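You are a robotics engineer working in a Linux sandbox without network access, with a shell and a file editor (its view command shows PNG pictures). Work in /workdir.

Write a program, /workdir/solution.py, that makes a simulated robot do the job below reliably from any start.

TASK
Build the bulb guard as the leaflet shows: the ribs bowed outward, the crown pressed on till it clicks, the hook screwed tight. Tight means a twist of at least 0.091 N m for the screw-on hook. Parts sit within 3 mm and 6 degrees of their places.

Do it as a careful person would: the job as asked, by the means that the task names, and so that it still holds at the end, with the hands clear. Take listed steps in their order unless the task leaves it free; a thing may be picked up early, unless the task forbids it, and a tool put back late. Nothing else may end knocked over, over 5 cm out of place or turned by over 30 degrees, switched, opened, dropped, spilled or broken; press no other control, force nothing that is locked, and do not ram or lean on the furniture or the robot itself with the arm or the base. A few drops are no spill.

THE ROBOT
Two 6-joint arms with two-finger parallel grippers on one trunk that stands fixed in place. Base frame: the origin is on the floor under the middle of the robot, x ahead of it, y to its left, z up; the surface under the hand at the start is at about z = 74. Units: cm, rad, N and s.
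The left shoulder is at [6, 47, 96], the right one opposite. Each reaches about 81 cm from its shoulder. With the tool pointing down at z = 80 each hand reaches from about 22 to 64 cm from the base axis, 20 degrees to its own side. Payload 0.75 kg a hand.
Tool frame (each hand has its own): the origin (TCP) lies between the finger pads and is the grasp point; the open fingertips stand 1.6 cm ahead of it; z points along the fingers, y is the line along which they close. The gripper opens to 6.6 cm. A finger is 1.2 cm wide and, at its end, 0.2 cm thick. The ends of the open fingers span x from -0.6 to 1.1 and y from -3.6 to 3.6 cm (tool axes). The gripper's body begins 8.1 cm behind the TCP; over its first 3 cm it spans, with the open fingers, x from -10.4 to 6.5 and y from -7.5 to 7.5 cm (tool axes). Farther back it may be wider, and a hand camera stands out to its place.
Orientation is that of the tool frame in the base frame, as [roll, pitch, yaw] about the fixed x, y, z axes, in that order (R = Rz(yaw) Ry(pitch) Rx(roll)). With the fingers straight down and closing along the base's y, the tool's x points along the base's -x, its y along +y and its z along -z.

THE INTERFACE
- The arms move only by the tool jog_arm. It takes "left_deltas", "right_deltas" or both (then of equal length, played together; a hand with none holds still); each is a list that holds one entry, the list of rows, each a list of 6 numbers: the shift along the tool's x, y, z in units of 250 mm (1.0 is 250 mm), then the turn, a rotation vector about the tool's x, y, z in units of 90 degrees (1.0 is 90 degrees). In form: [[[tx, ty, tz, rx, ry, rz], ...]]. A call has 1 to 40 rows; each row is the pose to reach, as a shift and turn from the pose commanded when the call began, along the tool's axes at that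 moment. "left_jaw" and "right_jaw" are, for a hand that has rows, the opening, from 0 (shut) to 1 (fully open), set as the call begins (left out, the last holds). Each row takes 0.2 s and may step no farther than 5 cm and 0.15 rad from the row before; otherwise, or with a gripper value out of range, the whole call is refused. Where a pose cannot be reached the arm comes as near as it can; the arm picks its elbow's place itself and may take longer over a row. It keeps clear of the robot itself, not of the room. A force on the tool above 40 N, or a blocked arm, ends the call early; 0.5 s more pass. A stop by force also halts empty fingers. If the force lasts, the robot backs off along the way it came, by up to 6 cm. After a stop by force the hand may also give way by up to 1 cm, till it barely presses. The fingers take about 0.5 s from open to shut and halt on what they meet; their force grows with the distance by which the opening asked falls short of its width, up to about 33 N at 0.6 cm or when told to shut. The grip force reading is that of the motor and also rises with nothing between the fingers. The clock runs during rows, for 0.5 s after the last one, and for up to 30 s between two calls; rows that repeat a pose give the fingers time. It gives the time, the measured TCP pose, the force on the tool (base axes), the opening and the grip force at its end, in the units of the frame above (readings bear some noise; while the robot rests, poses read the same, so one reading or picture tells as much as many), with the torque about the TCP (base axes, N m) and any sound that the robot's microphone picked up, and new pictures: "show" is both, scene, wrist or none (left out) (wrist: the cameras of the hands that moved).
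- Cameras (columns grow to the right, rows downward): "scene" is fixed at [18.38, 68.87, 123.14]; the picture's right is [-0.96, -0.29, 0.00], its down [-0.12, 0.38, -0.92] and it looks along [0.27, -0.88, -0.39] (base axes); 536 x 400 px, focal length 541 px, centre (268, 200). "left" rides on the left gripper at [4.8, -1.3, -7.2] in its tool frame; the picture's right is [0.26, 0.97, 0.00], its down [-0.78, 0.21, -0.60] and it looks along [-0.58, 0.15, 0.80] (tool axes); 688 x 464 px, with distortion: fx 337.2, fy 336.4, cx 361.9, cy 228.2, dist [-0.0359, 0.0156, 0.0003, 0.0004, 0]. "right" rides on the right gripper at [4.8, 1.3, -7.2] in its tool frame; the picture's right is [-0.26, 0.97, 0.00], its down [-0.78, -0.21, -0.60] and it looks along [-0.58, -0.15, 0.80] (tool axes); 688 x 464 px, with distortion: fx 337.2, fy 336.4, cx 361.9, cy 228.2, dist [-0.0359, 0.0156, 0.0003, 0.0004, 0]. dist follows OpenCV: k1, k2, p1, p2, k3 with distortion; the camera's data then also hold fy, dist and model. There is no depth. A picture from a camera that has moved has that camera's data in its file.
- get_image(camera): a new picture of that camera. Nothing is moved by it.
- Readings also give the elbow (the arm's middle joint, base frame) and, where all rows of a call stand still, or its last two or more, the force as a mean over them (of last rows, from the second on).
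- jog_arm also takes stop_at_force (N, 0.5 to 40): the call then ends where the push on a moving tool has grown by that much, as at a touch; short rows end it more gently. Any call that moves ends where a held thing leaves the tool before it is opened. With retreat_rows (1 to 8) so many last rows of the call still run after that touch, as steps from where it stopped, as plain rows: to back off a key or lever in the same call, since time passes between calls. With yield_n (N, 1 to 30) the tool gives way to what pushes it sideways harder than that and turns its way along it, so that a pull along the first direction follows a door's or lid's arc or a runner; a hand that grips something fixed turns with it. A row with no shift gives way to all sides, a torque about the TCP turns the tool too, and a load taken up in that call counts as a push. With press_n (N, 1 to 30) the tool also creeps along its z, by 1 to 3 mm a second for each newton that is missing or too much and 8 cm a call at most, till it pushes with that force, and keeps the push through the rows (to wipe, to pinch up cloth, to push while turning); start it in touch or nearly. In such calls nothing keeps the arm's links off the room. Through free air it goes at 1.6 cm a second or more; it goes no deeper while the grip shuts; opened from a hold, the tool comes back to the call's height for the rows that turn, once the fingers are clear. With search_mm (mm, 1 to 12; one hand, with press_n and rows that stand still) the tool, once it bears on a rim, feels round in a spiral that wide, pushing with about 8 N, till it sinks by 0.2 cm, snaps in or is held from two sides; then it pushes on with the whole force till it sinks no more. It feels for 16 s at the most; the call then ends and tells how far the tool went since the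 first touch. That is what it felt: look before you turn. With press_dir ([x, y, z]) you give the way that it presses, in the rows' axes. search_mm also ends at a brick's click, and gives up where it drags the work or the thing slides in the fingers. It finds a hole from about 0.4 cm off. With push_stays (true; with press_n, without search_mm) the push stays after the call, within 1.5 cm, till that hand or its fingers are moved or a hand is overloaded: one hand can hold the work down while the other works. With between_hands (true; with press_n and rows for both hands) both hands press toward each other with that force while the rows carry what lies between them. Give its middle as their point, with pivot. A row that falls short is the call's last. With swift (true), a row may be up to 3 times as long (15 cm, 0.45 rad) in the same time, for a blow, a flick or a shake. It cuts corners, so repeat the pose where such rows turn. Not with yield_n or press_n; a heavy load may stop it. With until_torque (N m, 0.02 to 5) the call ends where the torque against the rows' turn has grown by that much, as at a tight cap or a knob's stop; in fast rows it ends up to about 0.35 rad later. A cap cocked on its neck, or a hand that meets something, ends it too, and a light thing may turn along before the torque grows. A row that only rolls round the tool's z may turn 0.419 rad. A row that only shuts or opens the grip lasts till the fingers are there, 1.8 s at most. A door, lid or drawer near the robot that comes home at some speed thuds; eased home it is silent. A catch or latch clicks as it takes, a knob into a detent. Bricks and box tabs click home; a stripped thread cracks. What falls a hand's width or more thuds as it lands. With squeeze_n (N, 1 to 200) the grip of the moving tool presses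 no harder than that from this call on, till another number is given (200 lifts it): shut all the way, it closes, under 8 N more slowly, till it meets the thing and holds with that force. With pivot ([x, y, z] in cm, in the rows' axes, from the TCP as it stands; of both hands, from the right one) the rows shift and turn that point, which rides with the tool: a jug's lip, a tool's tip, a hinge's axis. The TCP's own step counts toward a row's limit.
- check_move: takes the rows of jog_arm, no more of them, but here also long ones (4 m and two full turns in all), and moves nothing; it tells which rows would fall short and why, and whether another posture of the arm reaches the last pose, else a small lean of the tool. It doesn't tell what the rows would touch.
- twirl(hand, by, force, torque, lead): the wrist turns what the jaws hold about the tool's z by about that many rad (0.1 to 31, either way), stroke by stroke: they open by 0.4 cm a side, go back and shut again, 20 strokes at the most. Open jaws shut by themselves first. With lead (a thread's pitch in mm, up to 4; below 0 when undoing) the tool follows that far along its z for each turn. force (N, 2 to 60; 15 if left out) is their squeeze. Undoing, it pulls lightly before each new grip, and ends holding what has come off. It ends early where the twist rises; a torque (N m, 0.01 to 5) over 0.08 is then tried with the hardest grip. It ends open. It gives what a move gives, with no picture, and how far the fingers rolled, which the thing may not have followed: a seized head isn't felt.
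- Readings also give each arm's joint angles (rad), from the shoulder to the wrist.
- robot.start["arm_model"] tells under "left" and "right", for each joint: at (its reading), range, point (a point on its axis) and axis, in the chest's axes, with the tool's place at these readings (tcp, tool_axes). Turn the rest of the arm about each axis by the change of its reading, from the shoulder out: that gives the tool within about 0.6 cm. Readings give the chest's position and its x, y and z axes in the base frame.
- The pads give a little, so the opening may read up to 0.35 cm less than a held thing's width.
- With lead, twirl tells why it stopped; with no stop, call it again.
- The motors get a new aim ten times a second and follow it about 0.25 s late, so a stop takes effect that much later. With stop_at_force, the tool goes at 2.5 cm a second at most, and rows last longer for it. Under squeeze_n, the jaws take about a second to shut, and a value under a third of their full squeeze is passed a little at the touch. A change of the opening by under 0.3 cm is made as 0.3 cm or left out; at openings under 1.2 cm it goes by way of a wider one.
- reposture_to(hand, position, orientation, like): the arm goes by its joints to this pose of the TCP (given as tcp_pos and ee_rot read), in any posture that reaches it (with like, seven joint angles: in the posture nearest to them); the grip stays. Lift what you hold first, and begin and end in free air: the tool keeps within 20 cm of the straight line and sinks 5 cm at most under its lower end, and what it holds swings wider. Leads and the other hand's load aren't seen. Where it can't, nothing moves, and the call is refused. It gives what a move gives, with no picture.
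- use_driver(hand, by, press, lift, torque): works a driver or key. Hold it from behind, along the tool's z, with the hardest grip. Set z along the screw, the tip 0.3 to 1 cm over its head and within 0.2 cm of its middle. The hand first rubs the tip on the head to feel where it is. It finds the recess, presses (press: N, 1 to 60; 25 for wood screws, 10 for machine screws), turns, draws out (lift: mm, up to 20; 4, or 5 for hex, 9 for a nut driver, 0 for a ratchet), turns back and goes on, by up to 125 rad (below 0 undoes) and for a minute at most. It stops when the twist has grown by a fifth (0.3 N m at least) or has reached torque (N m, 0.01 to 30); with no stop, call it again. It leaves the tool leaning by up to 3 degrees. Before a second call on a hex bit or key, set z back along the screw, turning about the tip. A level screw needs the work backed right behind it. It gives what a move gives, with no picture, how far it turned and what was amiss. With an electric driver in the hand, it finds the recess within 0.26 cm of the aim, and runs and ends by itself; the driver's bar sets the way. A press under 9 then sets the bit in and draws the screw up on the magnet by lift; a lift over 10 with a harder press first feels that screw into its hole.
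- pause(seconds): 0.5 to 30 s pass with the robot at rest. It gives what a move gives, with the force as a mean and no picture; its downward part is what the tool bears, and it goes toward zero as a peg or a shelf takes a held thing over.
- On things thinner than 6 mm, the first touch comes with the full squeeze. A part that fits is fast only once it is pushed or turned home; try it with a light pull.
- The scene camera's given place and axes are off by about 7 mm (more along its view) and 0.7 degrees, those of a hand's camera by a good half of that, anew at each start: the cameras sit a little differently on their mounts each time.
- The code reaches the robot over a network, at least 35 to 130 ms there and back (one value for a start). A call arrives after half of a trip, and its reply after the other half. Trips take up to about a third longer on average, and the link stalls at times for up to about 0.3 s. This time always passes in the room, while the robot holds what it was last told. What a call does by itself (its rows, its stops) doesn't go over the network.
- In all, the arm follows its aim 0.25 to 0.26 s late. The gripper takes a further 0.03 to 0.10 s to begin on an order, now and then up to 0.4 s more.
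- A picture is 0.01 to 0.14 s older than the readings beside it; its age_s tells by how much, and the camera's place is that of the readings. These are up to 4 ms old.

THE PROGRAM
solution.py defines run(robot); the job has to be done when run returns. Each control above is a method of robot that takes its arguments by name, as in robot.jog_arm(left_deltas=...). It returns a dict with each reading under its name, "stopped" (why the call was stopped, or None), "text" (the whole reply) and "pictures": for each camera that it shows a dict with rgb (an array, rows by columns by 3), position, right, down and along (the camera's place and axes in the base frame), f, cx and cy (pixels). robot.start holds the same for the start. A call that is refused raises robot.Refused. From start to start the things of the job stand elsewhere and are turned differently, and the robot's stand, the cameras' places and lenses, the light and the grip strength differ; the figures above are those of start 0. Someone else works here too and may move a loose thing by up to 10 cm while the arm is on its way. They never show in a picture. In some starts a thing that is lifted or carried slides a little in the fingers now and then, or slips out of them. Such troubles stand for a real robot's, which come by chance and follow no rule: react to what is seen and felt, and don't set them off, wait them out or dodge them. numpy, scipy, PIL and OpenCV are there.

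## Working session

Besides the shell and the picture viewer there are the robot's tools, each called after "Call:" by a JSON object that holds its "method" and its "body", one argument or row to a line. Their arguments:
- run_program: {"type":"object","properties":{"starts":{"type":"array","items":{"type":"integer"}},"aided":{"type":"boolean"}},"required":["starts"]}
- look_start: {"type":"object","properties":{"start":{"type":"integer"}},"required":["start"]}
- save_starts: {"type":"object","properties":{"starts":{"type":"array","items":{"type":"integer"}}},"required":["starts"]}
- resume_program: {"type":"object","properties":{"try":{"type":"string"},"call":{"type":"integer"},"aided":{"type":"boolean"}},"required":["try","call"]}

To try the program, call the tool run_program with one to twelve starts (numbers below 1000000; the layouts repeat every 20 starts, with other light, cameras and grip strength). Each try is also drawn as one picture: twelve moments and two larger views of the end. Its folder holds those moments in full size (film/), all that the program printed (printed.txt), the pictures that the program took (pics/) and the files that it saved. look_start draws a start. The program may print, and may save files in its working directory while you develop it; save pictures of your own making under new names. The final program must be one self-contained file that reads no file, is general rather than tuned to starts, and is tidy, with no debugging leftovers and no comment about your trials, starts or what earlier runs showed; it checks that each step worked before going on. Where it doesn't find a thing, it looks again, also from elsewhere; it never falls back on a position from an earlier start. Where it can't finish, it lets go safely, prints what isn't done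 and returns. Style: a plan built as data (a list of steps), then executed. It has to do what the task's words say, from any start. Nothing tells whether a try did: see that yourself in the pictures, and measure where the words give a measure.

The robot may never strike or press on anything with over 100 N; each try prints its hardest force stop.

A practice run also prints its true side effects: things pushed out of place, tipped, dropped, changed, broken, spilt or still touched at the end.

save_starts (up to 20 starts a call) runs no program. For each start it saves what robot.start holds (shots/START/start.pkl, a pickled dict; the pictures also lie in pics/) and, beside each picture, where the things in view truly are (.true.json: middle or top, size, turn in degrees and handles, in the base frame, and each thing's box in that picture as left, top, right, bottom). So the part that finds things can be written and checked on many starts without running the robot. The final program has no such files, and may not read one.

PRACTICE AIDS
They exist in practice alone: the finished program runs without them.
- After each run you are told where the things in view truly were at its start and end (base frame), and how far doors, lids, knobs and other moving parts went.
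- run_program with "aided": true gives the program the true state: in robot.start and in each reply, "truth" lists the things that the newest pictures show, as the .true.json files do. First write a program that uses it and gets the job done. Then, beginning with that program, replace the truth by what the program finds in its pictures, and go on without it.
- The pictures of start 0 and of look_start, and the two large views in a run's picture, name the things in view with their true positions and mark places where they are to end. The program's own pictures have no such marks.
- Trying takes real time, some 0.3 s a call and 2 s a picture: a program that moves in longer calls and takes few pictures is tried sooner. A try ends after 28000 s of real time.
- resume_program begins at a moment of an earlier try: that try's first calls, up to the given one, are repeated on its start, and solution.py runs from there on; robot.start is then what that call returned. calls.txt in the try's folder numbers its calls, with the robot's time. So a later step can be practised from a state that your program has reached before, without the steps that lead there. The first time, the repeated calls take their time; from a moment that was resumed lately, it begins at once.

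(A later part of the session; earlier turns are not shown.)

```bash
cd /workdir && cat src/e_cell.py
```

```text
# ---------------------------------------------------------------- the robot in its cell

def debug(*a, show=False):  # DEBUG
    text = " ".join(str(np.round(x, 2)) if isinstance(x, (float, np.ndarray)) else str(x) for x in a)  # DEBUG
    open("debug.txt", "a").write(text + "\n")  # DEBUG
    if show: print(text)  # DEBUG

FOUND, ABSENT = 0.6, 0.45  # shares of a thing's outline
NUDGED, TUMBLED = spread(0.6, yaw=6), spread(0.6, 0.6, 6, 6)
SLIDING = np.array([0.15, 0.06, 0.45, 3 * DEG, 4 * DEG, 4 * DEG])
TURNS = {"collar": range(0, 360, 20), "hook": range(0, 360, 30)}
FALLEN = {"rib": [shift(z=0.5) @ about("x", side) @ shift(-1.2, 0, -7) for side in (90, -90)],
          "hook": [shift(z=1.25) @ about("x", 103) @ about("z", side) @ shift(z=-1.1) for side in (0, 180)]}
LEAFLET = np.array(list(itertools.product([0], np.arange(-36, 37, 2.0), np.arange(0, 29, 2.0))))
LEAFLET[:, 0] = 18.5 + 0.4 * LEAFLET[:, 2]
STAND = np.vstack([list(itertools.product([12, 15, 18], np.arange(-40, 41, 2.0), [78, 81, 83.5]))]
                  + [circle(11.5, z, 30) + (6, y, 0) for y in (47, -47) for z in range(84, 101, 4)])
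HAND_BOXES = np.array([[[-4.0, -7.5, -16], [4.0, 7.5, -8.1]], [[-10.4, -3.5, -16], [6.5, 3.5, -8.1]],
                       [[3.0, -3.3, -10], [6.8, 3.3, -6.5]], [[-4.0, -4.0, -24], [4.0, 4.0, -16]]])
HAND_CLOUD = np.vstack([list(itertools.product(*np.linspace(low, high, 6).T)) for low, high in HAND_BOXES]
                       + [finger_mesh(FULL_OPENING).cloud[::6]])
LEVERS = np.array([40, 40, 30, 15, 20, 5])
DETOURS = [((0, 0, 0), ())] + sorted(
    (((out * np.cos(a), out * np.sin(a), up), stations) for up in (0, 3, 7, 12, 18) for out in (0, 4, 8, 14)
     for a in np.arange(8 if out else 1) * np.pi / 4 for stations in ((0.5,), (0, 1), (0,), (1,))
     if up or out), key=lambda detour: np.linalg.norm(np.multiply(detour[0], (1.5, 1.5, 1))))


def agreement(seen, names=None):
    """How well these things, by default all but the fingers, were found on the whole."""
    names = set(seen) - set(HANDS) if names is None else set(seen) & set(names)
    shares = np.array([(seen[name][0], np.sqrt(seen[name][1])) for name in names])
    return np.average(shares[:, 0], weights=shares[:, 1]) if names else 0.0


def length(seen, names):
    return sum(seen[name][1] for name in names if name in seen)


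class Obstacles:
    def __init__(self, points, floor, load):
        self.points, self.floor, self.load = points, floor, load
        self.tree = cKDTree(points)

    def for_body(self, tool):
        points = apply(inverse(tool), self.points)[:, None]
        outside = np.maximum(np.maximum(HAND_BOXES[:, 0] - points, points - HAND_BOXES[:, 1]), 0)
        return min(np.sqrt((outside**2).sum(2).min()), apply(tool, HAND_CLOUD[:648])[:, 2].min() - self.floor)

    def for_fingers(self, tool, opening):
        x, y, z = apply(inverse(tool), self.points).T
        back, across = np.clip(TIP[2] - z, 0, 7), np.abs(y) - opening / 2
        outside = [np.maximum(-0.14 - 0.355 * back - x, x - 0.86 - 0.196 * back),
                   np.maximum(0.08 * back - across, across - 0.2 - 0.42 * back), np.maximum(z - TIP[2], -8.1 - z)]
        return np.linalg.norm(np.maximum(outside, 0), axis=0).min()

    def clearance(self, tool, opening):
        load = apply(tool, np.vstack([self.load, TIP]))
        return min(self.for_body(tool), self.for_fingers(tool, opening), self.tree.query(load)[0].min(),
                   load[:, 2].min() - self.floor)


class Cell:
    def __init__(self, robot):
        self.robot, start = robot, robot.start
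        self.belief = Belief({hand: Chain(start["arm_model"][hand], start["chest position"]) for hand in HANDS})
        self.read(start)
        self.arms = {hand: Arm(self, hand) for hand in HANDS}
        self.mounts, self.restlessness, self.pictures, self.seen, self.heard = {}, {}, [], {}, ""
        for hand in HANDS:
            camera = Picture(start["pictures"][hand], hand + " camera")
            self.mounts[hand] = inverse(self.belief.where(hand)) @ camera.read
            self.belief.put(hand + " camera", hand, self.mounts[hand], spread(0.3, 0.4, 0.4, 0.4))

    def read(self, reply):
        self.reply = reply
        for hand, chain in self.belief.chains.items():
            tool = pose(Rotation.from_euler("xyz", reply[hand + "_ee_rot"]).as_matrix(), reply[hand + "_tcp_pos"])
            self.belief.moved(hand, chain.solve(tool, np.array(reply[hand + "_joint angles"])[JOINTS])[0])
            self.belief.opening[hand] = reply[hand + "_grip_width"]

    def call(self, control, **arguments):
        reply = getattr(self.robot, control)(**arguments)
        self.heard += str(reply.get("heard") or "")
        if "left_tcp_pos" in reply:
            self.read(reply)
        return reply

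    def picture(self, camera):
        picture = Picture(self.call("get_image", camera=camera)["pictures"][camera], camera + " camera")
        if camera in HANDS:
            tool = picture.read @ inverse(self.mounts[camera])
            self.belief.moved(camera, self.belief.chains[camera].solve(tool, self.belief.angles[camera])[0])
        return picture

    def holder(self, name):
        return self.belief.parent[name] if self.belief.parent[name] in HANDS else None

    def look(self, *cameras):
        """Updates the belief from new pictures; returns for each thing in view whether it is as believed."""
        for arm in self.arms.values():
            arm.relax()
        self.pictures = [self.picture(camera) for camera in cameras]
        belief = self.belief
        for name in belief.things():
            belief.loosen(name, self.restlessness.get(name, spread()))
        before = belief.snapshot()
        seen = belief.fit(self.pictures)
        if agreement(seen) < 0.8:
            plain = belief.snapshot()
            belief.restore(before)
            again = belief.fit(self.pictures, rough=[(belief.family("board"), 40)])
            if agreement(again) > agreement(seen):
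                seen = again
            else:
                belief.restore(plain)
        astray = [name for name, (share, count) in seen.items() if share < FOUND and count >= 12]
        if astray:
            belief.restore(before)
            seen.update(belief.fit(self.pictures, without=astray))
        for root in sorted({belief.root(name) for name in astray} - {"board", "holders", *HANDS}):
            if agreement(seen, belief.family(root)) < 0.7:
                seen.update(self.trace(root, seen))
        for name in astray:
            if kind(name) == "rib" and belief.parent[name] == "collar" and seen[name][0] < FOUND:
                seen.update(self.trace(name, seen))
        self.seen = seen
        return {name: agreement(seen, belief.family(name)) > ABSENT
                for name in belief.things() if length(seen, belief.family(name)) >= 12}

    def guesses(self, name):
        """Where a part may have got to, each with its doubt and the pixels to search; and in which pictures."""
        local, hand = self.belief.local[name], self.holder(name)
        own = [picture for picture in self.pictures if kind(picture.camera) == hand]
        turns = (0, 20, -20, 40, -40) if name in TURNS else (0,)
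        if own:
            return [(shift(*TIP) @ about("y", tip) @ shift(*-TIP) @ shift(z=0.3) @ local @ about("z", turn), SLIDING, 26)
                    for tip in (0, 8, -8, 17, -17, 27, -27) for turn in turns], own
        if kind(name) == "rib" and not hand and tilt(local) < 20:
            return [(local @ about("y", tip), spread(0.03, 0.03, 2, 2), 4) for tip in (0, 3, -3, 6, -6)], self.pictures
        sigma = TUMBLED if hand or tilt(local) > 5 else NUDGED + 2 * self.restlessness.get(name, spread())
        return [(local @ about("z", turn), scale * sigma, span)
                for turn in turns[:3] for scale, span in ((0.4, 10), (1, 24), (2, 50))], self.pictures

    def trace(self, name, seen):
        """Looks for a part near where it was believed: nudged where it stands, or slid in the fingers."""
        belief = self.belief
        before, family, (guesses, pictures) = belief.snapshot(), belief.family(name), self.guesses(name)
        best = (max(FOUND + 0.1, agreement(seen, family) + 0.1), {}, before)
        local = belief.local[name]  # DEBUG
        for guess, sigma, span in guesses:
            belief.local[name] = guess
            belief.loosen(name, sigma)
            seen = belief.fit(pictures, rough=[(family, span)])
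            if agreement(seen, family) > best[0] and length(seen, family) >= 12:
                best = (agreement(seen, family), {other: seen[other] for other in family if other in seen},
                        belief.snapshot())
            belief.restore(before)
            if best[0] > 0.85:
                break
        belief.restore(best[2])
        debug("trace", name, self.holder(name), bool(best[1]), round(best[0], 2), untwist(inverse(local) @ belief.local[name]) / spread(1, 1, 1, 1), "call", self.n, show=bool(self.holder(name)))  # DEBUG
        return best[1]

    def which(self, name, parent, poses, sigma, least=FOUND, span=None):
        """Which of these poses the newest pictures show a part in, if any; the belief then holds it."""
        belief = self.belief
        before = belief.snapshot()
        best = (least, None, before)
        for number, local in enumerate(poses):
            belief.put(name, parent, local, sigma)
            family = belief.family(name)
            seen = belief.fit(self.pictures, rough=[(family, span)] if span else ())
            if agreement(seen, family) > best[0] and length(seen, family) >= belief.unhidden(self.pictures[0], name) / 2:
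                best = (agreement(seen, family), number, belief.snapshot())
            belief.restore(before)
        belief.restore(best[2])
        return best[1]

    def spot(self, name, anyhow=False):
        """Searches the newest picture for a part that stands on the board; anyhow, also propped up or fallen."""
        belief, picture = self.belief, self.pictures[0]
        grid = [np.arange(0.8 - half, half - 0.8, 0.4) for half in BOARD_HALF]
        belief.missing.add(name)
        if name in PROBES:
            top = next((part for part in ("crown", "hoop") if part in belief.local and belief.root(part) == name), name)
            raised = shift(z=belief.where(top, name)[2, 3]) if top != name else np.eye(4)
            for score, place in belief.scan(picture, PROBES[top], "board", [raised], *grid):
                poses = [place @ inverse(raised) @ about("z", turn) for turn in TURNS.get(name, [0])]
                for sigma in ([spread(0.5, yaw=15 * (name in TURNS))] + [2 * TUMBLED] * anyhow) * bool(score > 0.4):
                    if self.which(name, "board", poses, sigma, 0.8, 10) is not None:
                        return True
        if anyhow and kind(name) in FALLEN:
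            stances = [about("z", turn) @ stance for stance in FALLEN[kind(name)] for turn in range(0, 360, 6)]
            for score, place in belief.scan(picture, PROBES["fallen " + kind(name)], "board", stances, *grid):
                poses = [place @ shift(1.2 * (name != "hook")) @ about("z", turn) @ shift(-1.2 * (name != "hook"))
                         for turn in range(0, 360, 45)]
                if score > 0.3 and self.which(name, "board", poses, TUMBLED, 0.75, 10) is not None:
                    return True
        return False

    def obstacles(self, hand, ignore=()):
        belief = self.belief
        names = [name for name in belief.things() if name != "board" and name not in ignore]
        held = [name for name in names if belief.rides_on(name, hand)]
        points = [apply(belief.where(name), MESHES[kind(name)].cloud) for name in names if name not in held]
        points += [apply(belief.where("board"), LEAFLET), STAND]
        points += [apply(belief.where(other), HAND_CLOUD) for other in HANDS if other not in (hand, *ignore)]
        load = [apply(belief.where(name, hand), MESHES[kind(name)].cloud[::2]) for name in held]
        return Obstacles(np.vstack(points), belief.where("board")[2, 3], np.vstack(load + [np.zeros((0, 3))]))

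    def travel(self, hand, goal, opening=None, pace=2.5):
        """Takes a hand through free air, around whatever stands in the way."""
        arm, room = self.arms[hand], self.obstacles(hand)
        start, end = arm.angles, arm.joints_for(goal, lean=LEAN)
        if end is None:
            raise Trouble(f"the {hand} arm cannot reach {np.round(goal[:3, 3])}")
        width = max(arm.opening, opening or 0)
        tight = np.array([0.85 * room.clearance(arm.tool_at(q), width) for q in (start, end)])
        best = (0.0, None)
        for offset, stations in DETOURS:
            guesses = [start + t * (end - start) for t in stations]
            way = [start] + [arm.joints_for(shift(*offset) @ arm.tool_at(q), q, 4 * LEAN) for q in guesses] + [end]
            if any(q is None for q in way):
                continue
            share = np.inf
            for q in np.vstack([np.linspace(a, b, int(np.abs(b - a) @ LEVERS) + 2)[1:] for a, b in zip(way, way[1:])]):
                wanted = np.clip((tight + 0.2 * np.abs(q - [start, end]) @ LEVERS).min(), 0.05, 2.5)
                share = min(share, room.clearance(arm.tool_at(q), width) / wanted)
                if share <= best[0]:
                    break
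            else:
                best = (share, way[1:])
            if best[0] >= 1:
                break
        if best[0] < 0.5:
            raise Trouble(f"the {hand} hand has no free way to {np.round(goal[:3, 3])}")
        return arm.follow(best[1], pace=pace, opening=opening)
```

```bash
cd /workdir && cat src/f_hands.py
```

```text
# ---------------------------------------------------------------- handling parts

SIDE = {"left": 1, "right": -1}
OTHER = {"left": "right", "right": "left"}
LOOSE = ("collar", "crown", "hoop", "bush", "hook")
RIBS = [f"rib {k + 1}" for k in range(6)]
IN_HAND = np.array([0.01, 0.003, 0.02, 0.05 * DEG, 0.05 * DEG, 0.1 * DEG])
GRIPPED = np.array([0.1, 0.2, 0.05, 2 * DEG, 1 * DEG, 2 * DEG])
RADIUS = {"collar": 3.9, "bush": 2.5, "hoop": 5.9, "crown": 4.3, "hook": 1.7, "rib": 0.0}
KEEP_AWAY = {"bush": 7.5, "hoop": 13.0, "crown": 14.5, "hook": 14.0}  # from where the guard is built
VANTAGES = [(30, (58, 48, 70, 35), (0, 30, -30, 60)), (36, (75, 62, 50), (50, -50, 0))]  # distance, steeps, sides


class NoGrip(Trouble):
    """No hand can take a part in a way that suits its goal."""


def pinch(at, yaw, lean=0.0):
    """The tool pose with the fingertips at this point, leaning about the line along which they close."""
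    return upright(at, yaw, lean) @ shift(*-TIP)


def grips(at, every, yaws=(0,)):
    """Tool poses all around a part, each with its lean."""
    return [(about("z", turn) @ shift(z=0.008 * abs(lean)) @ pinch(at, yaw, lean), abs(lean))
            for turn in range(0, 360, every) for yaw in yaws for lean in (0, 8, -8, 16, -16, 26, -26)]


def side_grips(points, every, slants):
    """Tool poses all around a part's length, slanted by so much from its axis."""
    return [(shift(*at) @ about("z", turn) @ about("y", slant) @ pinch((0, 0, -0.25), yaw), abs(slant - slants[0]))
            for at in points for turn in range(0, 360, every) for slant in slants for yaw in (0, 180)]


def turned(place, every):
    return [place @ about("z", turn) for turn in range(0, 360, every)]


def flat(local):
    return shift(*local[:2, 3]) @ about("z", heading(local))


# What the opening may read in a hold, how far the fingers open for it, and the grips in the part's frame.
Grasp = namedtuple("Grasp", "narrowest widest opening grips")
RIB_GRIP = pinch((0.75, 0, 11.2), 0)
GRASP = {"collar": Grasp(1.45, 1.95, 3.6, grips((3.0, 0, 0.45), 30, (90, -90))),
         "bush": Grasp(3.65, 4.2, 5.8, grips((0, 0, 1.7), 30)),
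         "rib": Grasp(0.65, 1.15, 3.0, [(RIB_GRIP, 0)]),
         "hoop": Grasp(0.12, 0.55, 2.4, grips((5.74, 0, 0.5), 60, (90, -90))),
         "crown": Grasp(2.0, 2.5, 4.2, grips((0, 0, 1.45), 30)),
         "hook": Grasp(2.15, 2.7, 4.6, grips((-0.24, 0, 0.22), 180)),
         "guard": Grasp(2.0, 2.5, 4.2, grips((0, 0, 14.5), 30)),
         "fallen rib": Grasp(0.2, 1.15, 2.4, side_grips([(2.2, 0, 8.1), (0, 0, 1.5)], 90, (90, 75, 105, 60, 120))),
         "fallen hook": Grasp(2.15, 2.7, 4.4, side_grips([(0, 0, 0.6)], 15, (58, 52, 64)))}


class Handler(Cell):
    """Finds parts, picks them up and sets them down."""

    def __init__(self, robot):
        super().__init__(robot)
        self.site, self.clicked = np.eye(4), False
        self.haunts = {}  # for each part, the places from or to which it has been carried

    def upper_first(self):
        return sorted(self.arms.values(), key=lambda arm: -arm.tool[2, 3])

    def rest(self, hand):
        goal = upright((26, 28 * SIDE[hand], self.belief.where("board")[2, 3] + 27), -25 * SIDE[hand])
        if not self.arms[hand].load and np.linalg.norm(self.arms[hand].tool[:3, 3] - goal[:3, 3]) > 4:
            self.travel(hand, goal)

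    def view(self, hand, target, distance, steeps=(80, 65, 50), sides=(0, 30, -30, 60, -60)):
        """Brings a free hand's camera to where it sees this point ahead of its fingertips."""
        arm, room = self.arms[hand], self.obstacles(hand)
        aim = self.mounts[hand] @ about("x", 17)
        outward = np.arctan2(*(target - arm.chain.points[0])[1::-1]) / DEG
        for steep, side in itertools.product(steeps, sides):
            camera = shift(*target) @ about("z", outward + side - 90) @ about("x", -90 - steep) @ shift(z=-distance)
            goal = camera @ about("z", 180) @ inverse(aim)
            if room.clearance(goal, FULL_OPENING) > 3 and arm.joints_for(goal) is not None:
                self.travel(hand, goal, FULL_OPENING)
                return True
        return False

    def lose(self, name, why):
        self.belief.missing.add(name)
        raise Trouble(f"the {name} {why}")

    def find(self, name):
        """Looks for a part, first where it was last known and then all along the board."""
        belief = self.belief
        near = np.clip(belief.where(name, "board")[:2, 3], (-8, -30), (8, 30)) if name in belief.local else (0, 0)
        spots = sorted(itertools.product((-7, 7), (-28, -10, 10, 28)), key=lambda spot: abs(spot[1] - near[1]))
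        for number, (x, y) in enumerate([near, near] + spots):
            target = apply(belief.where("board"), (x, y, 2))
            free = sorted((hand for hand in HANDS if not self.arms[hand].load), key=lambda hand: -SIDE[hand] * target[1])
            hand = free[-1] if number == 1 and abs(target[1]) < 12 else free[0]
            self.rest(OTHER[hand])
            if self.view(hand, target, *VANTAGES[number % 2]):
                self.look(hand)
                if any(self.which(name, parent, [local], spread(0.15, 0.3, 3, 3), 0.75, 8) is not None
                       for parent, local in self.haunts.get(name, {}).items()) or self.spot(name, anyhow=True):
                    debug("found", name, belief.parent[name], belief.local[name][:3, 3], tilt(belief.local[name]), "view", number, show=True)  # DEBUG
                    return
        raise Trouble(f"the {name} is nowhere to be seen")

    def back_off(self, arm):
        """Opens a hand unless it carries a part, and draws it away from what it is close to."""
        name = arm.load
        if name:
            arm.grip(0.0)
        if name and arm.opening < 0.12:
            self.disown(name)
        if not arm.load:
            arm.grip(arm.opening + 1.0)
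        for _ in range(3):
            if self.obstacles(arm.hand).clearance(arm.tool, arm.opening) < 1.2:
                arm.move(shift(z=1.5) @ arm.tool if arm.load else arm.tool @ shift(z=-2), 5 * LEAN, pace=0.7)

    def disown(self, name):
        self.belief.put(name, "board", flat(self.belief.where(name, "board")), spread())
        self.belief.missing.add(name)
        self.restlessness.pop(name, None)

    def recover(self):
        """Gets the hands clear and finds again what has gone astray."""
        belief = self.belief
        if "board" not in belief.things():
            return
        for arm in self.upper_first():
            self.back_off(arm)
            name = arm.load
            if name and (not self.look(arm.hand).get(name, True) or tilt(belief.local[name]) < 140):
                self.shed(name)
        if "collar" in belief.things() and not self.holder("collar"):
            belief.put("collar", "board", flat(belief.local["collar"]), spread(0.3, yaw=3))
        for name in sorted(belief.missing, key=lambda name: name != "collar"):
            self.find(name)

    def has_fallen(self, name):
        return kind(name) in FALLEN and not self.holder(name) and tilt(self.belief.where(name)) > 45

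    def grasp(self, name):
        if name == "collar" and self.clicked:
            return GRASP["guard"]
        return GRASP["fallen " + kind(name) if self.has_fallen(name) else kind(name)]

    def best_grip(self, hand, name, candidates, goals):
        """The worth, grip and goal that best suit both the part where it is and the part at that goal."""
        arm, room, here = self.arms[hand], self.obstacles(hand, [*self.belief.family(name), OTHER[hand]]), self.belief.where(name)

        def worth(tool):
            if arm.spare(shift(z=2.5) @ tool) < -0.8 or tool[2, 2] > -0.5:
                return -np.inf
            body = min(room.for_body(shift(z=z) @ tool) for z in (0, 3))
            fingers = room.for_fingers(tool, self.grasp(name).opening)
            q = arm.joints_for(shift(z=2.5) @ tool, lean=LEAN) if body > 0.8 and fingers > 0.15 else None
            if q is None:
                return -np.inf
            return min(body, 4) + 3 * min(fingers, 1) + min(arm.room(q), 2 * arm.spare(tool) - 1, 2.5) - 0.3 * abs(q[5])

        ranked = sorted(((0 if self.holder(name) else worth(here @ grip) - lean / 8), k)
                        for k, (grip, lean) in enumerate(candidates))
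        best = (-np.inf, None, None)
        for at_start, k in ranked[::-1]:
            if at_start + 8.5 <= best[0] or np.isinf(at_start):
                break
            for goal in goals:
                total = at_start + worth(goal @ candidates[k][0])
                if total > best[0]:
                    best = (total, candidates[k][0], goal)
        return best

    def take(self, name, goals, most_lean=90):
        """Picks a part up with the hand and grip that suit one of its goals best; returns hand and goal."""
        belief, hand = self.belief, self.holder(name)
        if hand:
            options = {hand: self.best_grip(hand, name, [(belief.where(hand, name), 0)], goals)}
        else:
            candidates = [(grip, lean) for grip, lean in self.grasp(name).grips if lean <= most_lean]
            options = {hand: self.best_grip(hand, name, candidates, goals) for hand in HANDS}
        hand = max(options, key=lambda hand: options[hand][0])
        _, grip, goal = options[hand]
        if grip is None:
            raise NoGrip(f"no hand has a grip on the {name}")
        if not self.holder(name):
            self.rest(OTHER[hand])
            self.close_on(hand, name, grip)
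            self.haunts.setdefault(name, {}).setdefault(belief.parent[name], belief.local[name])
            belief.attach(name, hand, GRIPPED)
            self.restlessness[name] = IN_HAND
            self.arms[hand].move(shift(z=2.5) @ self.arms[hand].tool, 2 * LEAN, pace=0.7)
            self.look(hand)
        return hand, goal

    def fetch(self, name, goals, most_lean=90):
        """Takes a part; one that lies awkwardly is first set down at a better place."""
        if self.has_fallen(name):
            self.park(name)
        try:
            return self.take(name, goals, most_lean)
        except NoGrip:
            self.park(name)
            return self.take(name, goals, most_lean)

    def close_on(self, hand, name, grip):
        """Comes down on a part, looking on the way, and shuts the fingers on it."""
        arm, belief, grasp = self.arms[hand], self.belief, self.grasp(name)
        hover = max(z for z in (2.5, 4.0, 6.0) if z == 2.5 or arm.spare(shift(z=z) @ belief.where(name) @ grip) > 1)
        for height in (hover, 2.4, 0.0):
            goal = shift(z=height) @ belief.where(name) @ grip
            if height == hover:
                self.travel(hand, goal, grasp.opening)
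            else:
                arm.move(goal, pace=1.0)
                arm.settle(apply(goal, TIP), 0.15)
            if not self.look(hand).get(name, height == 0):
                if self.holder(name):
                    raise Trouble(f"the {hand} camera does not see the {name} in the other hand")
                self.lose(name, "is not where it was")
        arm.settle(apply(belief.where(name) @ grip, TIP), 0.15)
        arm.grip(0.0, rows=5)
        if not grasp.narrowest < arm.opening < grasp.widest:
            raise Trouble(f"the {hand} hand did not get the {name} (opening {arm.opening} cm)")

    def hand_over(self, name):
        """Holds a rib up, so that the other hand can take it by its top."""
        belief, giver = self.belief, self.arms[self.holder(name)]
        taker, held = self.arms[OTHER[giver.hand]], belief.where(giver.hand, name)
        room = self.obstacles(giver.hand, [taker.hand])

        def worth(place):
            given = giver.joints_for(place @ held)
            taken = None if given is None else taker.joints_for(shift(z=6) @ place @ RIB_GRIP)
            if taken is None:
                return -np.inf
            return min(giver.room(given), taker.room(taken), room.clearance(place @ held, 3), 4) - abs(given[3])

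        height = belief.where("board")[2, 3] + 12
        place = max((shift(x, y * SIDE[giver.hand], height) @ about("z", turn)
                     for x in (27, 33) for y in (-6, 6, 12) for turn in range(0, 360, 20)), key=worth)
        self.travel(giver.hand, place @ held)
        self.look(giver.hand)
        belief.loosen(giver.hand, spread(0.5, 0.5, 1, 1))
        self.close_on(taker.hand, name, RIB_GRIP)
        belief.attach(name, taker.hand, GRIPPED)
        giver.grip(2.6)
        giver.move(giver.tool @ shift(z=-5), pace=1.0)
        self.rest(giver.hand)
        self.look(taker.hand)

    def bring(self, name, onto, seat, heights, cameras=()):
        """Brings a held part to these heights over its seat on another thing, looking at each of them."""
        belief, hand = self.belief, self.holder(name)
        arm = self.arms[hand]
        if onto != "board":
            self.haunts[name][onto] = seat
        for height in heights:
            goal = shift(z=height) @ belief.where(onto) @ seat @ belief.where(hand, name)
            if np.linalg.norm(untwist(inverse(arm.tool) @ goal) * (1, 1, 1, 10, 10, 10)) > 3.8:
                self.travel(hand, goal)
            else:
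                arm.move(goal, pace=1.0)
                arm.settle(apply(goal, arm.point))
            self.check(name, onto, cameras)

    def check(self, name, onto, cameras):
        """Looks whether a held part, and what it is to go on, are as believed."""
        seen, base = self.look(self.holder(name), *cameras), self.belief.root(onto)
        if not seen.get(name, True):
            raise Trouble(f"the {name} has shifted in the fingers")
        if base != "board" and not seen.get(base, True):
            self.lose(base, "is not where it was")

    def sink(self, name, onto, seat, depth, attempts, is_home, mouth=lambda: 0, cameras=(), coax=0):
        """Touches a held part down lightly around an opening, so far over its seat, till it is home.

        A part that keeps catching in the opening's mouth is coaxed with a wiggle under this force.
        """
        belief, hand = self.belief, self.holder(name)
        arm = self.arms[hand]

        def place(x, y, z):
            return belief.where(onto) @ seat @ shift(x, y, z)

        def offset():
            return (inverse(seat) @ belief.where(name, onto))[:3, 3]

        # An arm that is held up by what it touches slides away from its shoulder.
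        outward = (place(0, 0, 0)[:3, 3] - arm.chain.points[1]) @ place(0, 0, 0)[:3, :2]
        slides, stalls = [0.15 * outward / np.linalg.norm(outward)], 0
        for attempt in itertools.count(attempts[0]):
            reached = min(offset()[2], depth)
            if reached < depth - 0.3 and stalls < 2:
                aim, stalls = np.zeros(2), stalls + 1
                arm.move(place(0, 0, reached - 0.3) @ belief.where(hand, name), pace=0.2, free=False)
            elif attempt > attempts[-1]:
                return False
            else:
                around = 0.02 * np.sqrt(attempt) * np.array([np.cos(2.4 * attempt), np.sin(2.4 * attempt)])
                aim, stalls, reached = mouth() + around - 0.6 * np.mean(slides, 0), 0, depth
                arm.move(place(*aim, depth + 0.4) @ belief.where(hand, name), pace=0.5, free=False)
                arm.settle(place(*aim, depth + 0.3)[:3, 3])
            first = aim  # DEBUG
            while reached > -0.1:
                arm.nudge(place(*aim, max(reached - 0.35, -0.2))[:3, 3], pace=0.2, free=False)
                if offset()[2] > reached - 0.15:
                    break
                reached = offset()[2]
                aim = aim * (reached > depth - 0.3)
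            landed = offset()  # DEBUG
            self.check(name, onto, cameras)
            debug("sink", name, hand, attempt, "aim", first, "landed", landed, "seen", offset(), "tilt", untwist(inverse(seat) @ belief.where(name, onto))[3:] / DEG, "mouth", mouth(), "call", self.n)  # DEBUG
            if offset()[2] > depth - 0.3:
                slides.append(np.clip(offset()[:2] - aim, -0.3, 0.3))
                if coax and attempt > 1 and np.abs(offset()[:2]).max() < 0.15:
                    before = belief.where(onto)[:2, 3]  # DEBUG
                    arm.push(coax, wiggle=0.05)
                    belief.loosen(onto, spread(0.2, yaw=2))
                    self.check(name, onto, cameras)
                    debug("coaxed", offset(), "moved", belief.where(onto)[:2, 3] - before)  # DEBUG
            if is_home(offset()):
                return True

    def let_go(self, name, parent, local, sigma, opening):
        """Opens the hand on a part that now rests at this pose, draws back and looks whether it does."""
        belief, hand = self.belief, self.holder(name)
        arm = self.arms[hand]
        arm.grip(opening)
        self.restlessness.pop(name)
        belief.put(name, parent, local, sigma)
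        top = max(apply(belief.where(other), MESHES[kind(other)].cloud)[:, 2].max()
                  for other in belief.family(belief.root(name)))
        arm.move(shift(z=max(top + 1.0 - apply(arm.tool, TIP)[2], 3.0)) @ arm.tool, 4 * LEAN, pace=1.0)
        if not self.look(hand).get(name, False):
            self.lose(name, "is not where it was let go")

    def put_down(self, name, goal):
        """Stands a held part on the board."""
        arm, belief = self.arms[self.holder(name)], self.belief
        seat = inverse(belief.where("board")) @ goal
        self.bring(name, "board", seat, (2.4, 0.6))
        arm.nudge((belief.where("board") @ seat)[:3, 3] - (0, 0, 0.2), pace=0.3, free=False)
        self.let_go(name, "board", flat(belief.where(name, "board")), spread(0.15, yaw=2), arm.opening + 1.6)

    def free_spot(self, name, hands, height=9.0):
        """A place on the board for a part: near it, free, and within easy reach of one of these hands."""
        belief, radius = self.belief, RADIUS[kind(name)]
        board, here = belief.where("board"), belief.where(name, "board")[:2, 3]
        others = np.vstack([apply(belief.where(other, "board"), MESHES[kind(other)].cloud)
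                            for other in belief.things() if other not in (name, "board")])
        low, tall = cKDTree(others[:, :2]), cKDTree(np.vstack([others[others[:, 2] > 8, :2], [[99, 99]]]))

        def worth(spot):
            reach = max(self.arms[hand].spare(board @ upright((*spot, height))) for hand in hands)
            margins = (low.query(spot)[0] - radius - 2, tall.query(spot)[0] - (8 if radius else 4), reach - 1.5,
                       np.linalg.norm(spot - self.site[:2, 3]) - KEEP_AWAY.get(name, 0), 1.5)
            return min(margins) - 0.03 * np.linalg.norm(spot - here)

        spots = itertools.product(*[np.arange(radius + 3 - half, half - radius - 3) for half in BOARD_HALF])
        return board @ shift(*max(np.array(list(spots)), key=worth))

    def park(self, name):
        """Moves a part to a free place on the board; one that has fallen over is stood up there."""
        stance, place = np.eye(4), self.belief.where(name)
        if self.has_fallen(name):
            axis = np.cross(place[:3, 2], (0, 0, 1))
            stance = pose(rotation(axis / np.linalg.norm(axis) * (tilt(place) - 18) * DEG) @ place[:3, :3], (0, 0, 0.5))
        spot = self.free_spot(name, [self.holder(name)] if self.holder(name) else HANDS)
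        self.put_down(name, self.take(name, [goal @ stance for goal in turned(spot, 30)])[1])

    def shed(self, name):
        """Lets a part go just over a free place, however it hangs in the fingers."""
        belief, hand = self.belief, self.holder(name)
        arm, place = self.arms[hand], belief.where(name)
        lowest = apply(place, MESHES[kind(name)].cloud)[:, 2].min()
        step = self.free_spot(name, [hand], arm.tool[2, 3] - lowest + 3)[:3, 3] - (*place[:2, 3], lowest)
        self.travel(hand, shift(*step) @ shift(z=2.5) @ arm.tool)
        arm.move(shift(z=-2.1) @ arm.tool, pace=0.4, free=False)
        arm.grip(arm.opening + 1.6)
        self.disown(name)
        arm.move(shift(z=6) @ arm.tool, 5 * LEAN, pace=1.0)
```

```bash
cd /workdir && sed -n 1,270p src/g_job.py
```

```text
# ---------------------------------------------------------------- the job

# Heights over the collar's underside, and over the crown's.
BUSH_SEAT, RIB_SEAT, HOOP_SEAT, CROWN_SEAT, RIB_TOP = 0.4, 0.25, 7.02, 13.05, 14.05
BOSS_TOP, STUD_TOP = 2.53, 3.33
NUT_GRIP = 1.9  # the TCP's height over the hook's underside
SLOT_AZIMUTHS = (30, 90, 150, 210)  # in the order in which the left hand fills them; the right one mirrors it
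PITCH = 0.14
OVER_STUD = upright((0, 0, CROWN_SEAT + STUD_TOP + NUT_GRIP + 1))
RIM_GRIPS = [about("z", gap) @ shift(3.6, 0, 0.62) @ about("z", askew) @ about("x", side) @ pinch((0, 0, 0), 0, -90)
             for gap in range(30, 360, 60) for askew in (0, 12, -12, 24, -24) for side in (90, -90)]
JOSTLED, PINCHED = spread(0.05, yaw=0.5), spread(0.1, 0.05, 0.7, 1)
RUNNING, TIGHT = 0.11, 0.16  # N m as read at the wrist, where some of it is friction


def is_seated(offset):
    return offset[2] < 0.25


class Builder(Handler):
    def __init__(self, robot):
        super().__init__(robot)
        self.turner, self.steadier, self.rim = None, None, None

    def find_board(self):
        """Finds the jig board, and with it how each arm's readings differ from the truth."""
        belief = self.belief
        for hand, arm in self.arms.items():
            arm.reposture(arm.joints_for(upright((30, 24 * SIDE[hand], 109))))
        before = belief.snapshot()
        for (x, y, z), hands in itertools.product([(37, 22, 107), (34, 16, 110), (41, 26, 108)], (HANDS, HANDS[::-1])):
            for hand in hands:
                arm = self.arms[hand]
                arm.follow([arm.joints_for(upright((x, y * SIDE[hand], z), 0, -20))], pace=3, opening=FULL_OPENING)
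                arm.relax()
                picture = self.picture(hand)
                belief.fit([picture], without=belief.things(), rough=[([hand], 30)])
                if hand == hands[0]:
                    stances = [shift(z=76) @ about("z", yaw) for yaw in range(-15, 16, 3)]
                    grid = np.arange(30, 62.0), np.arange(-25, 26.0)
                    belief.put("board", None, belief.scan(picture, PROBES["board"], None, stances, *grid)[0][1],
                               spread(4, 1, 0, 5))
                    belief.put("holders", "board", np.eye(4), spread())
                    for name, spot in zip(RIBS, HOLDERS):
                        self.haunts[name] = {"board": shift(*spot) @ about("y", 3.2)}
                        belief.put(name, "board", self.haunts[name]["board"], spread(0.03, 0.02, 1, 1))
                if agreement(belief.fit([picture], rough=[(belief.things(), 50)])) < 0.7:
                    belief.restore(before)
                    break
            else:
                return
        raise Trouble("the jig board was not found")

    def survey(self):
        belief = self.belief
        if "board" not in belief.things():
            self.find_board()
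        for hand, y in (("left", 12), ("right", -12), ("left", 22), ("right", -22)):
            if self.view(hand, apply(belief.where("board"), (0, y, 0)), 34):
                self.look(hand)
                for name in LOOSE:
                    if name not in belief.things():
                        self.spot(name)
                self.rest(hand)
            if hand == "right" and not belief.missing:
                return
        self.recover()

    def in_the_way(self, site):
        return [name for name, distance in KEEP_AWAY.items() if self.belief.parent[name] == "board"
                and np.linalg.norm(self.belief.where(name, "board")[:2, 3] - site[:2, 3]) < distance]

    def move_collar(self, reach):
        """Stands the collar, with all that is on it, at the site that leaves the hands the most reach."""
        board, here = self.belief.where("board"), self.belief.where("collar", "board")[:2, 3]

        def worth(site):
            return reach(board @ site) - 0.6 * len(self.in_the_way(site)) - 0.02 * np.linalg.norm(site[:2, 3] - here)

        if not self.holder("collar"):
            self.site = max((shift(x, y) for x in np.arange(-11.4, 0.1) for y in np.arange(-20, 20.1, 0.25)), key=worth)
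            for name in sorted(self.in_the_way(self.site) + [arm.load for arm in self.arms.values() if arm.load],
                               key=lambda name: not self.holder(name)):
                if self.holder(name) or name in self.in_the_way(self.site):
                    self.park(name)
        self.put_down("collar", self.take("collar", turned(board @ self.site @ about("z", 30), 60))[1])
        self.restlessness["collar"] = JOSTLED

    def set_collar(self):
        """Stands the collar where both hands reach their slots from straight above."""
        def reach(place):
            slots = [arm.spare(place @ about("z", SIDE[hand] * azimuth) @ shift(SLOT_RADIUS, 0, 3.2) @ RIB_GRIP)
                     for hand, arm in self.arms.items() for azimuth in SLOT_AZIMUTHS[:3]]
            return min(*slots, self.arms["right"].spare(place @ OVER_STUD) + 0.3, 2.5)

        self.move_collar(reach)

    def set_guard(self):
        """Moves the guard if the hand that is to turn the hook hardly reaches over it."""
        belief = self.belief
        hand = self.holder("hook") or max(HANDS, key=lambda hand: SIDE[hand] * belief.where("hook")[1, 3])

        def reach(place):
            return min(self.arms[hand].spare(place @ OVER_STUD), self.arms[OTHER[hand]].spare(place @ OVER_STUD) + 8, 3)

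        if self.holder("collar") or reach(belief.where("collar")) < (0.3 if self.holder("hook") else 1.3):
            self.move_collar(reach)

    def is_fitted(self, name):
        return self.belief.parent[name] == "collar"

    def seat_for(self, name, onto, seats, most_lean=90):
        """Fetches a part; returns the hand and the seat, of those on the other thing, that suits its grip."""
        goals = [self.belief.where(onto) @ seat for seat in seats]
        hand, goal = self.fetch(name, goals, most_lean)
        return hand, next(seat for seat, other in zip(seats, goals) if other is goal)

    def set_bush(self):
        if self.is_fitted("bush"):
            return
        _, seat = self.seat_for("bush", "collar", turned(shift(z=BUSH_SEAT), 30))
        self.bring("bush", "collar", seat, (3.0, 1.9))
        if not self.sink("bush", "collar", seat, COLLAR_TOP - BUSH_SEAT, range(10), is_seated):
            raise Trouble("the bush did not go into the collar")
        self.let_go("bush", "collar", seat, spread(0.03, 0.03, 0.3), 5.4)

    def seat_of(self, rib):
        return about("z", 60 * round(heading(self.belief.where(rib, "collar")) / 60)) @ shift(SLOT_RADIUS, 0, RIB_SEAT)

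    def free_slot(self, hand):
        """The seat in the next empty slot on this hand's side."""
        taken = [heading(self.seat_of(rib)) for rib in RIBS if self.is_fitted(rib)]
        for azimuth in SLOT_AZIMUTHS + (270, 330):
            turn = 60 * round((SIDE[hand] * azimuth - heading(self.belief.where("collar"))) / 60)
            if all(abs(wrapped(turn - other)) > 30 for other in taken):
                return about("z", turn) @ shift(SLOT_RADIUS, 0, RIB_SEAT)

    def set_rib(self, name):
        belief = self.belief
        if self.is_fitted(name):
            return
        if self.has_fallen(name):
            self.take(name, [belief.where(name)])
            self.hand_over(name)
        seat = self.free_slot(self.holder(name) or max(HANDS, key=lambda hand: SIDE[hand] * belief.where(name)[1, 3]))
        hand, _ = self.take(name, [belief.where("collar") @ seat])
        arm = self.arms[hand]
        for attempts in np.split(np.arange(24), 3):
            # Against plain wood the camera sees exactly where the rib's foot hangs.
            hanging = self.free_spot(name, [hand], 16) @ about("z", heading(belief.where(name, "board"))) @ shift(z=3)
            self.travel(hand, hanging @ belief.where(hand, name))
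            belief.loosen(name, spread(0.05, 0.1, 1, 0.3))
            self.check(name, "board", ())
            self.bring(name, "collar", seat, (3.0, 2.1))
            if self.sink(name, "collar", seat, COLLAR_TOP - RIB_SEAT, attempts, is_seated, coax=3):
                self.draw_collar_back(name, seat)
                return self.let_go(name, "collar", seat @ about("y", 2.7), spread(0.03, 0.03, 1.5, 1.5), 1.9)
            arm.move(shift(z=1.8) @ arm.tool, pace=0.7)
        raise Trouble(f"the {name} did not go into its slot")

    def draw_collar_back(self, rib, seat):
        """Slides the collar back to its site by the rib that the hand still holds in it."""
        belief, arm = self.belief, self.arms[self.holder(rib)]
        stray = np.r_[(belief.where("board") @ self.site - belief.where("collar"))[:2, 3], 0]
        if 0.8 < np.linalg.norm(stray) < 3:
            arm.move(shift(*stray) @ arm.tool, pace=0.3, free=False)
            belief.put("collar", "board", flat(belief.where(rib, "board") @ inverse(seat)), spread(0.2, yaw=2))
            arm.nudge((belief.where("collar") @ seat)[:3, 3] - (0, 0, 0.1), pace=0.2, free=False)
            self.check(rib, "collar", ())
            debug("drawn", stray, belief.where(rib, "collar")[:3, 3] - seat[:3, 3], (belief.where("board") @ self.site - belief.where("collar"))[:2, 3])  # DEBUG

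    def set_hoop(self):
        belief = self.belief
        if self.is_fitted("hoop"):
            return
        hand, over = self.seat_for("hoop", "collar", turned(shift(z=RIB_TOP - 0.8) @ about("z", 30), 60))
        x, y = (over @ belief.where(hand, "hoop"))[:2, 3]
        seat = about("z", heading(over) - wrapped(np.arctan2(y, x) / DEG - 30, 60)) @ shift(z=HOOP_SEAT)
        self.bring("hoop", "collar", seat, np.array([RIB_TOP + 1.5, 12.2, 10.8, 10.0]) - HOOP_SEAT)
        for name in RIBS:
            belief.put(name, "collar", self.seat_of(name) @ about("y", 0.7), spread(0.03, 0.03, 1.5, 1.5))
        self.let_go("hoop", "collar", seat, spread(0.1, 0.15, 1.5), 1.0)

    def lean_of(self, rib):
        """How far a fitted rib leans outward, in degrees."""
        return untwist(inverse(self.seat_of(rib)) @ self.belief.local[rib])[4] / DEG

    def gap_at(self, rib):
        """How far the hoop stands off a fitted rib."""
        return apply(self.belief.where("hoop", rib), (0, 0, 0.7))[0] + 5.55 - 2.42

    def raise_hoop(self, rib):
        """Frees a rib whose ledge is caught inside the hoop, by raising the hoop a little with the next rib."""
        belief = self.belief
        beside = [other for other in RIBS if 30 < abs(heading(belief.where(other, rib))) < 90]
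        _, hand, other = max((self.best_grip(hand, other, GRASP["rib"].grips, [belief.where(other)])[0], hand, other)
                             for hand in HANDS for other in beside)
        arm = self.arms[hand]
        self.rest(OTHER[hand])
        self.close_on(hand, other, RIB_GRIP)
        low = apply(arm.tool, TIP)
        for height in (0.55, 0.0):
            arm.settle(low + (0, 0, height), 0.18, 4)
            debug("raise", hand, other, apply(arm.tool, TIP) - low, show=True)  # DEBUG
        arm.nudge(low - (0, 0, 0.2), pace=0.2, free=False)
        arm.grip(1.9)
        arm.move(shift(z=4) @ arm.tool, 2 * LEAN, pace=0.7)
        return arm

    def spread_ribs(self, arm, rib):
        """Pushes this rib and the opposite one out against the hoop, by opening the fingers between their tips."""
        belief = self.belief
        grip = min((about("z", heading(self.seat_of(rib))) @ pinch((0, 0, RIB_TOP - 0.75), yaw) for yaw in (90, -90)),
                   key=lambda grip: abs(arm.chain.solve(belief.where("collar") @ grip, arm.angles)[0][5]))
        self.travel(arm.hand, shift(z=2.5) @ belief.where("collar") @ grip, 3.5)
        for _ in range(2):
            self.look(arm.hand)
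            arm.move(belief.where("collar") @ grip, pace=0.7)
            arm.settle(apply(belief.where("collar") @ grip, TIP), 0.07)
        debug("spread", apply(inverse(belief.where("collar") @ grip) @ arm.tool, TIP) - TIP, show=True)  # DEBUG
        for opening in (4.6, 5.0, 5.35, 5.7, 3.5):
            arm.grip(opening)
        arm.move(shift(z=2.5) @ arm.tool, 2 * LEAN, pace=0.7)

    def true_ribs(self):
        """Sets right any rib that the hoop has left leaning in."""
        belief, arm = self.belief, self.upper_first()[-1]
        for _ in range(7):
            self.view(arm.hand, apply(belief.where("collar"), (0, 0, 10)), 21, steeps=(75, 65, 55, 45))
            self.look(arm.hand)
            caught, leaning = max(RIBS, key=self.gap_at), min(RIBS, key=self.lean_of)
            debug("leans", np.array([self.lean_of(rib) for rib in RIBS]), "gaps", np.array([self.gap_at(rib) for rib in RIBS]), belief.local["hoop"][:3, 3], show=self.lean_of(leaning) < -0.8 or _)  # DEBUG
            if self.gap_at(caught) > 0.46:
                arm = self.raise_hoop(caught)
            elif self.lean_of(leaning) < -0.8:
                self.spread_ribs(arm, leaning)
            else:
                return
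            for name in RIBS:
                belief.loosen(name, spread(tip=1.5, yaw=1))
            belief.loosen("hoop", spread(0.15, 0.05, 1))
            belief.loosen("collar", 2 * JOSTLED)

    def watch(self, hand, height):
        """Turns a free hand's camera on the guard at this height."""
        if not self.view(hand, apply(self.belief.where("collar"), (0, 0, height)), 25, steeps=(20, 30, 10, 40, 50)):
            raise Trouble(f"the {hand} camera cannot see the guard")

    def set_crown(self):
        belief = self.belief
        if self.clicked:
            return
        hand, seat = self.seat_for("crown", "collar", turned(shift(z=CROWN_SEAT), 30))
        arm, cameras = self.arms[hand], [OTHER[hand]]

        def rib_tops():
            return np.mean([apply(inverse(seat) @ belief.local[rib], (0.48, 0, 13.8))[:2] for rib in RIBS], 0)

        self.bring("crown", "collar", seat, (2.6,))
        self.watch(OTHER[hand], RIB_TOP - 3)
        self.restlessness.update({rib: spread(tip=0.4) for rib in RIBS})
        self.bring("crown", "collar", seat, (2.5, 1.8), cameras)
        self.heard = ""
        if not self.sink("crown", "collar", seat, RIB_TOP - CROWN_SEAT, range(8),
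                         lambda offset: offset[2] < 0.45 and np.linalg.norm(offset[:2]) < 0.35, rib_tops, cameras):
            raise Trouble("the crown did not go over the ribs' tips")
        for force in (6, 12, 12, 18, 18):
            for _ in range(3):
                if "snap" not in self.heard and np.linalg.norm(belief.where("crown", "collar")[:2, 3]) > 0.12:
                    arm.settle(apply(belief.where("collar"), (0, 0, CROWN_SEAT + 0.25)), 0.08)
```

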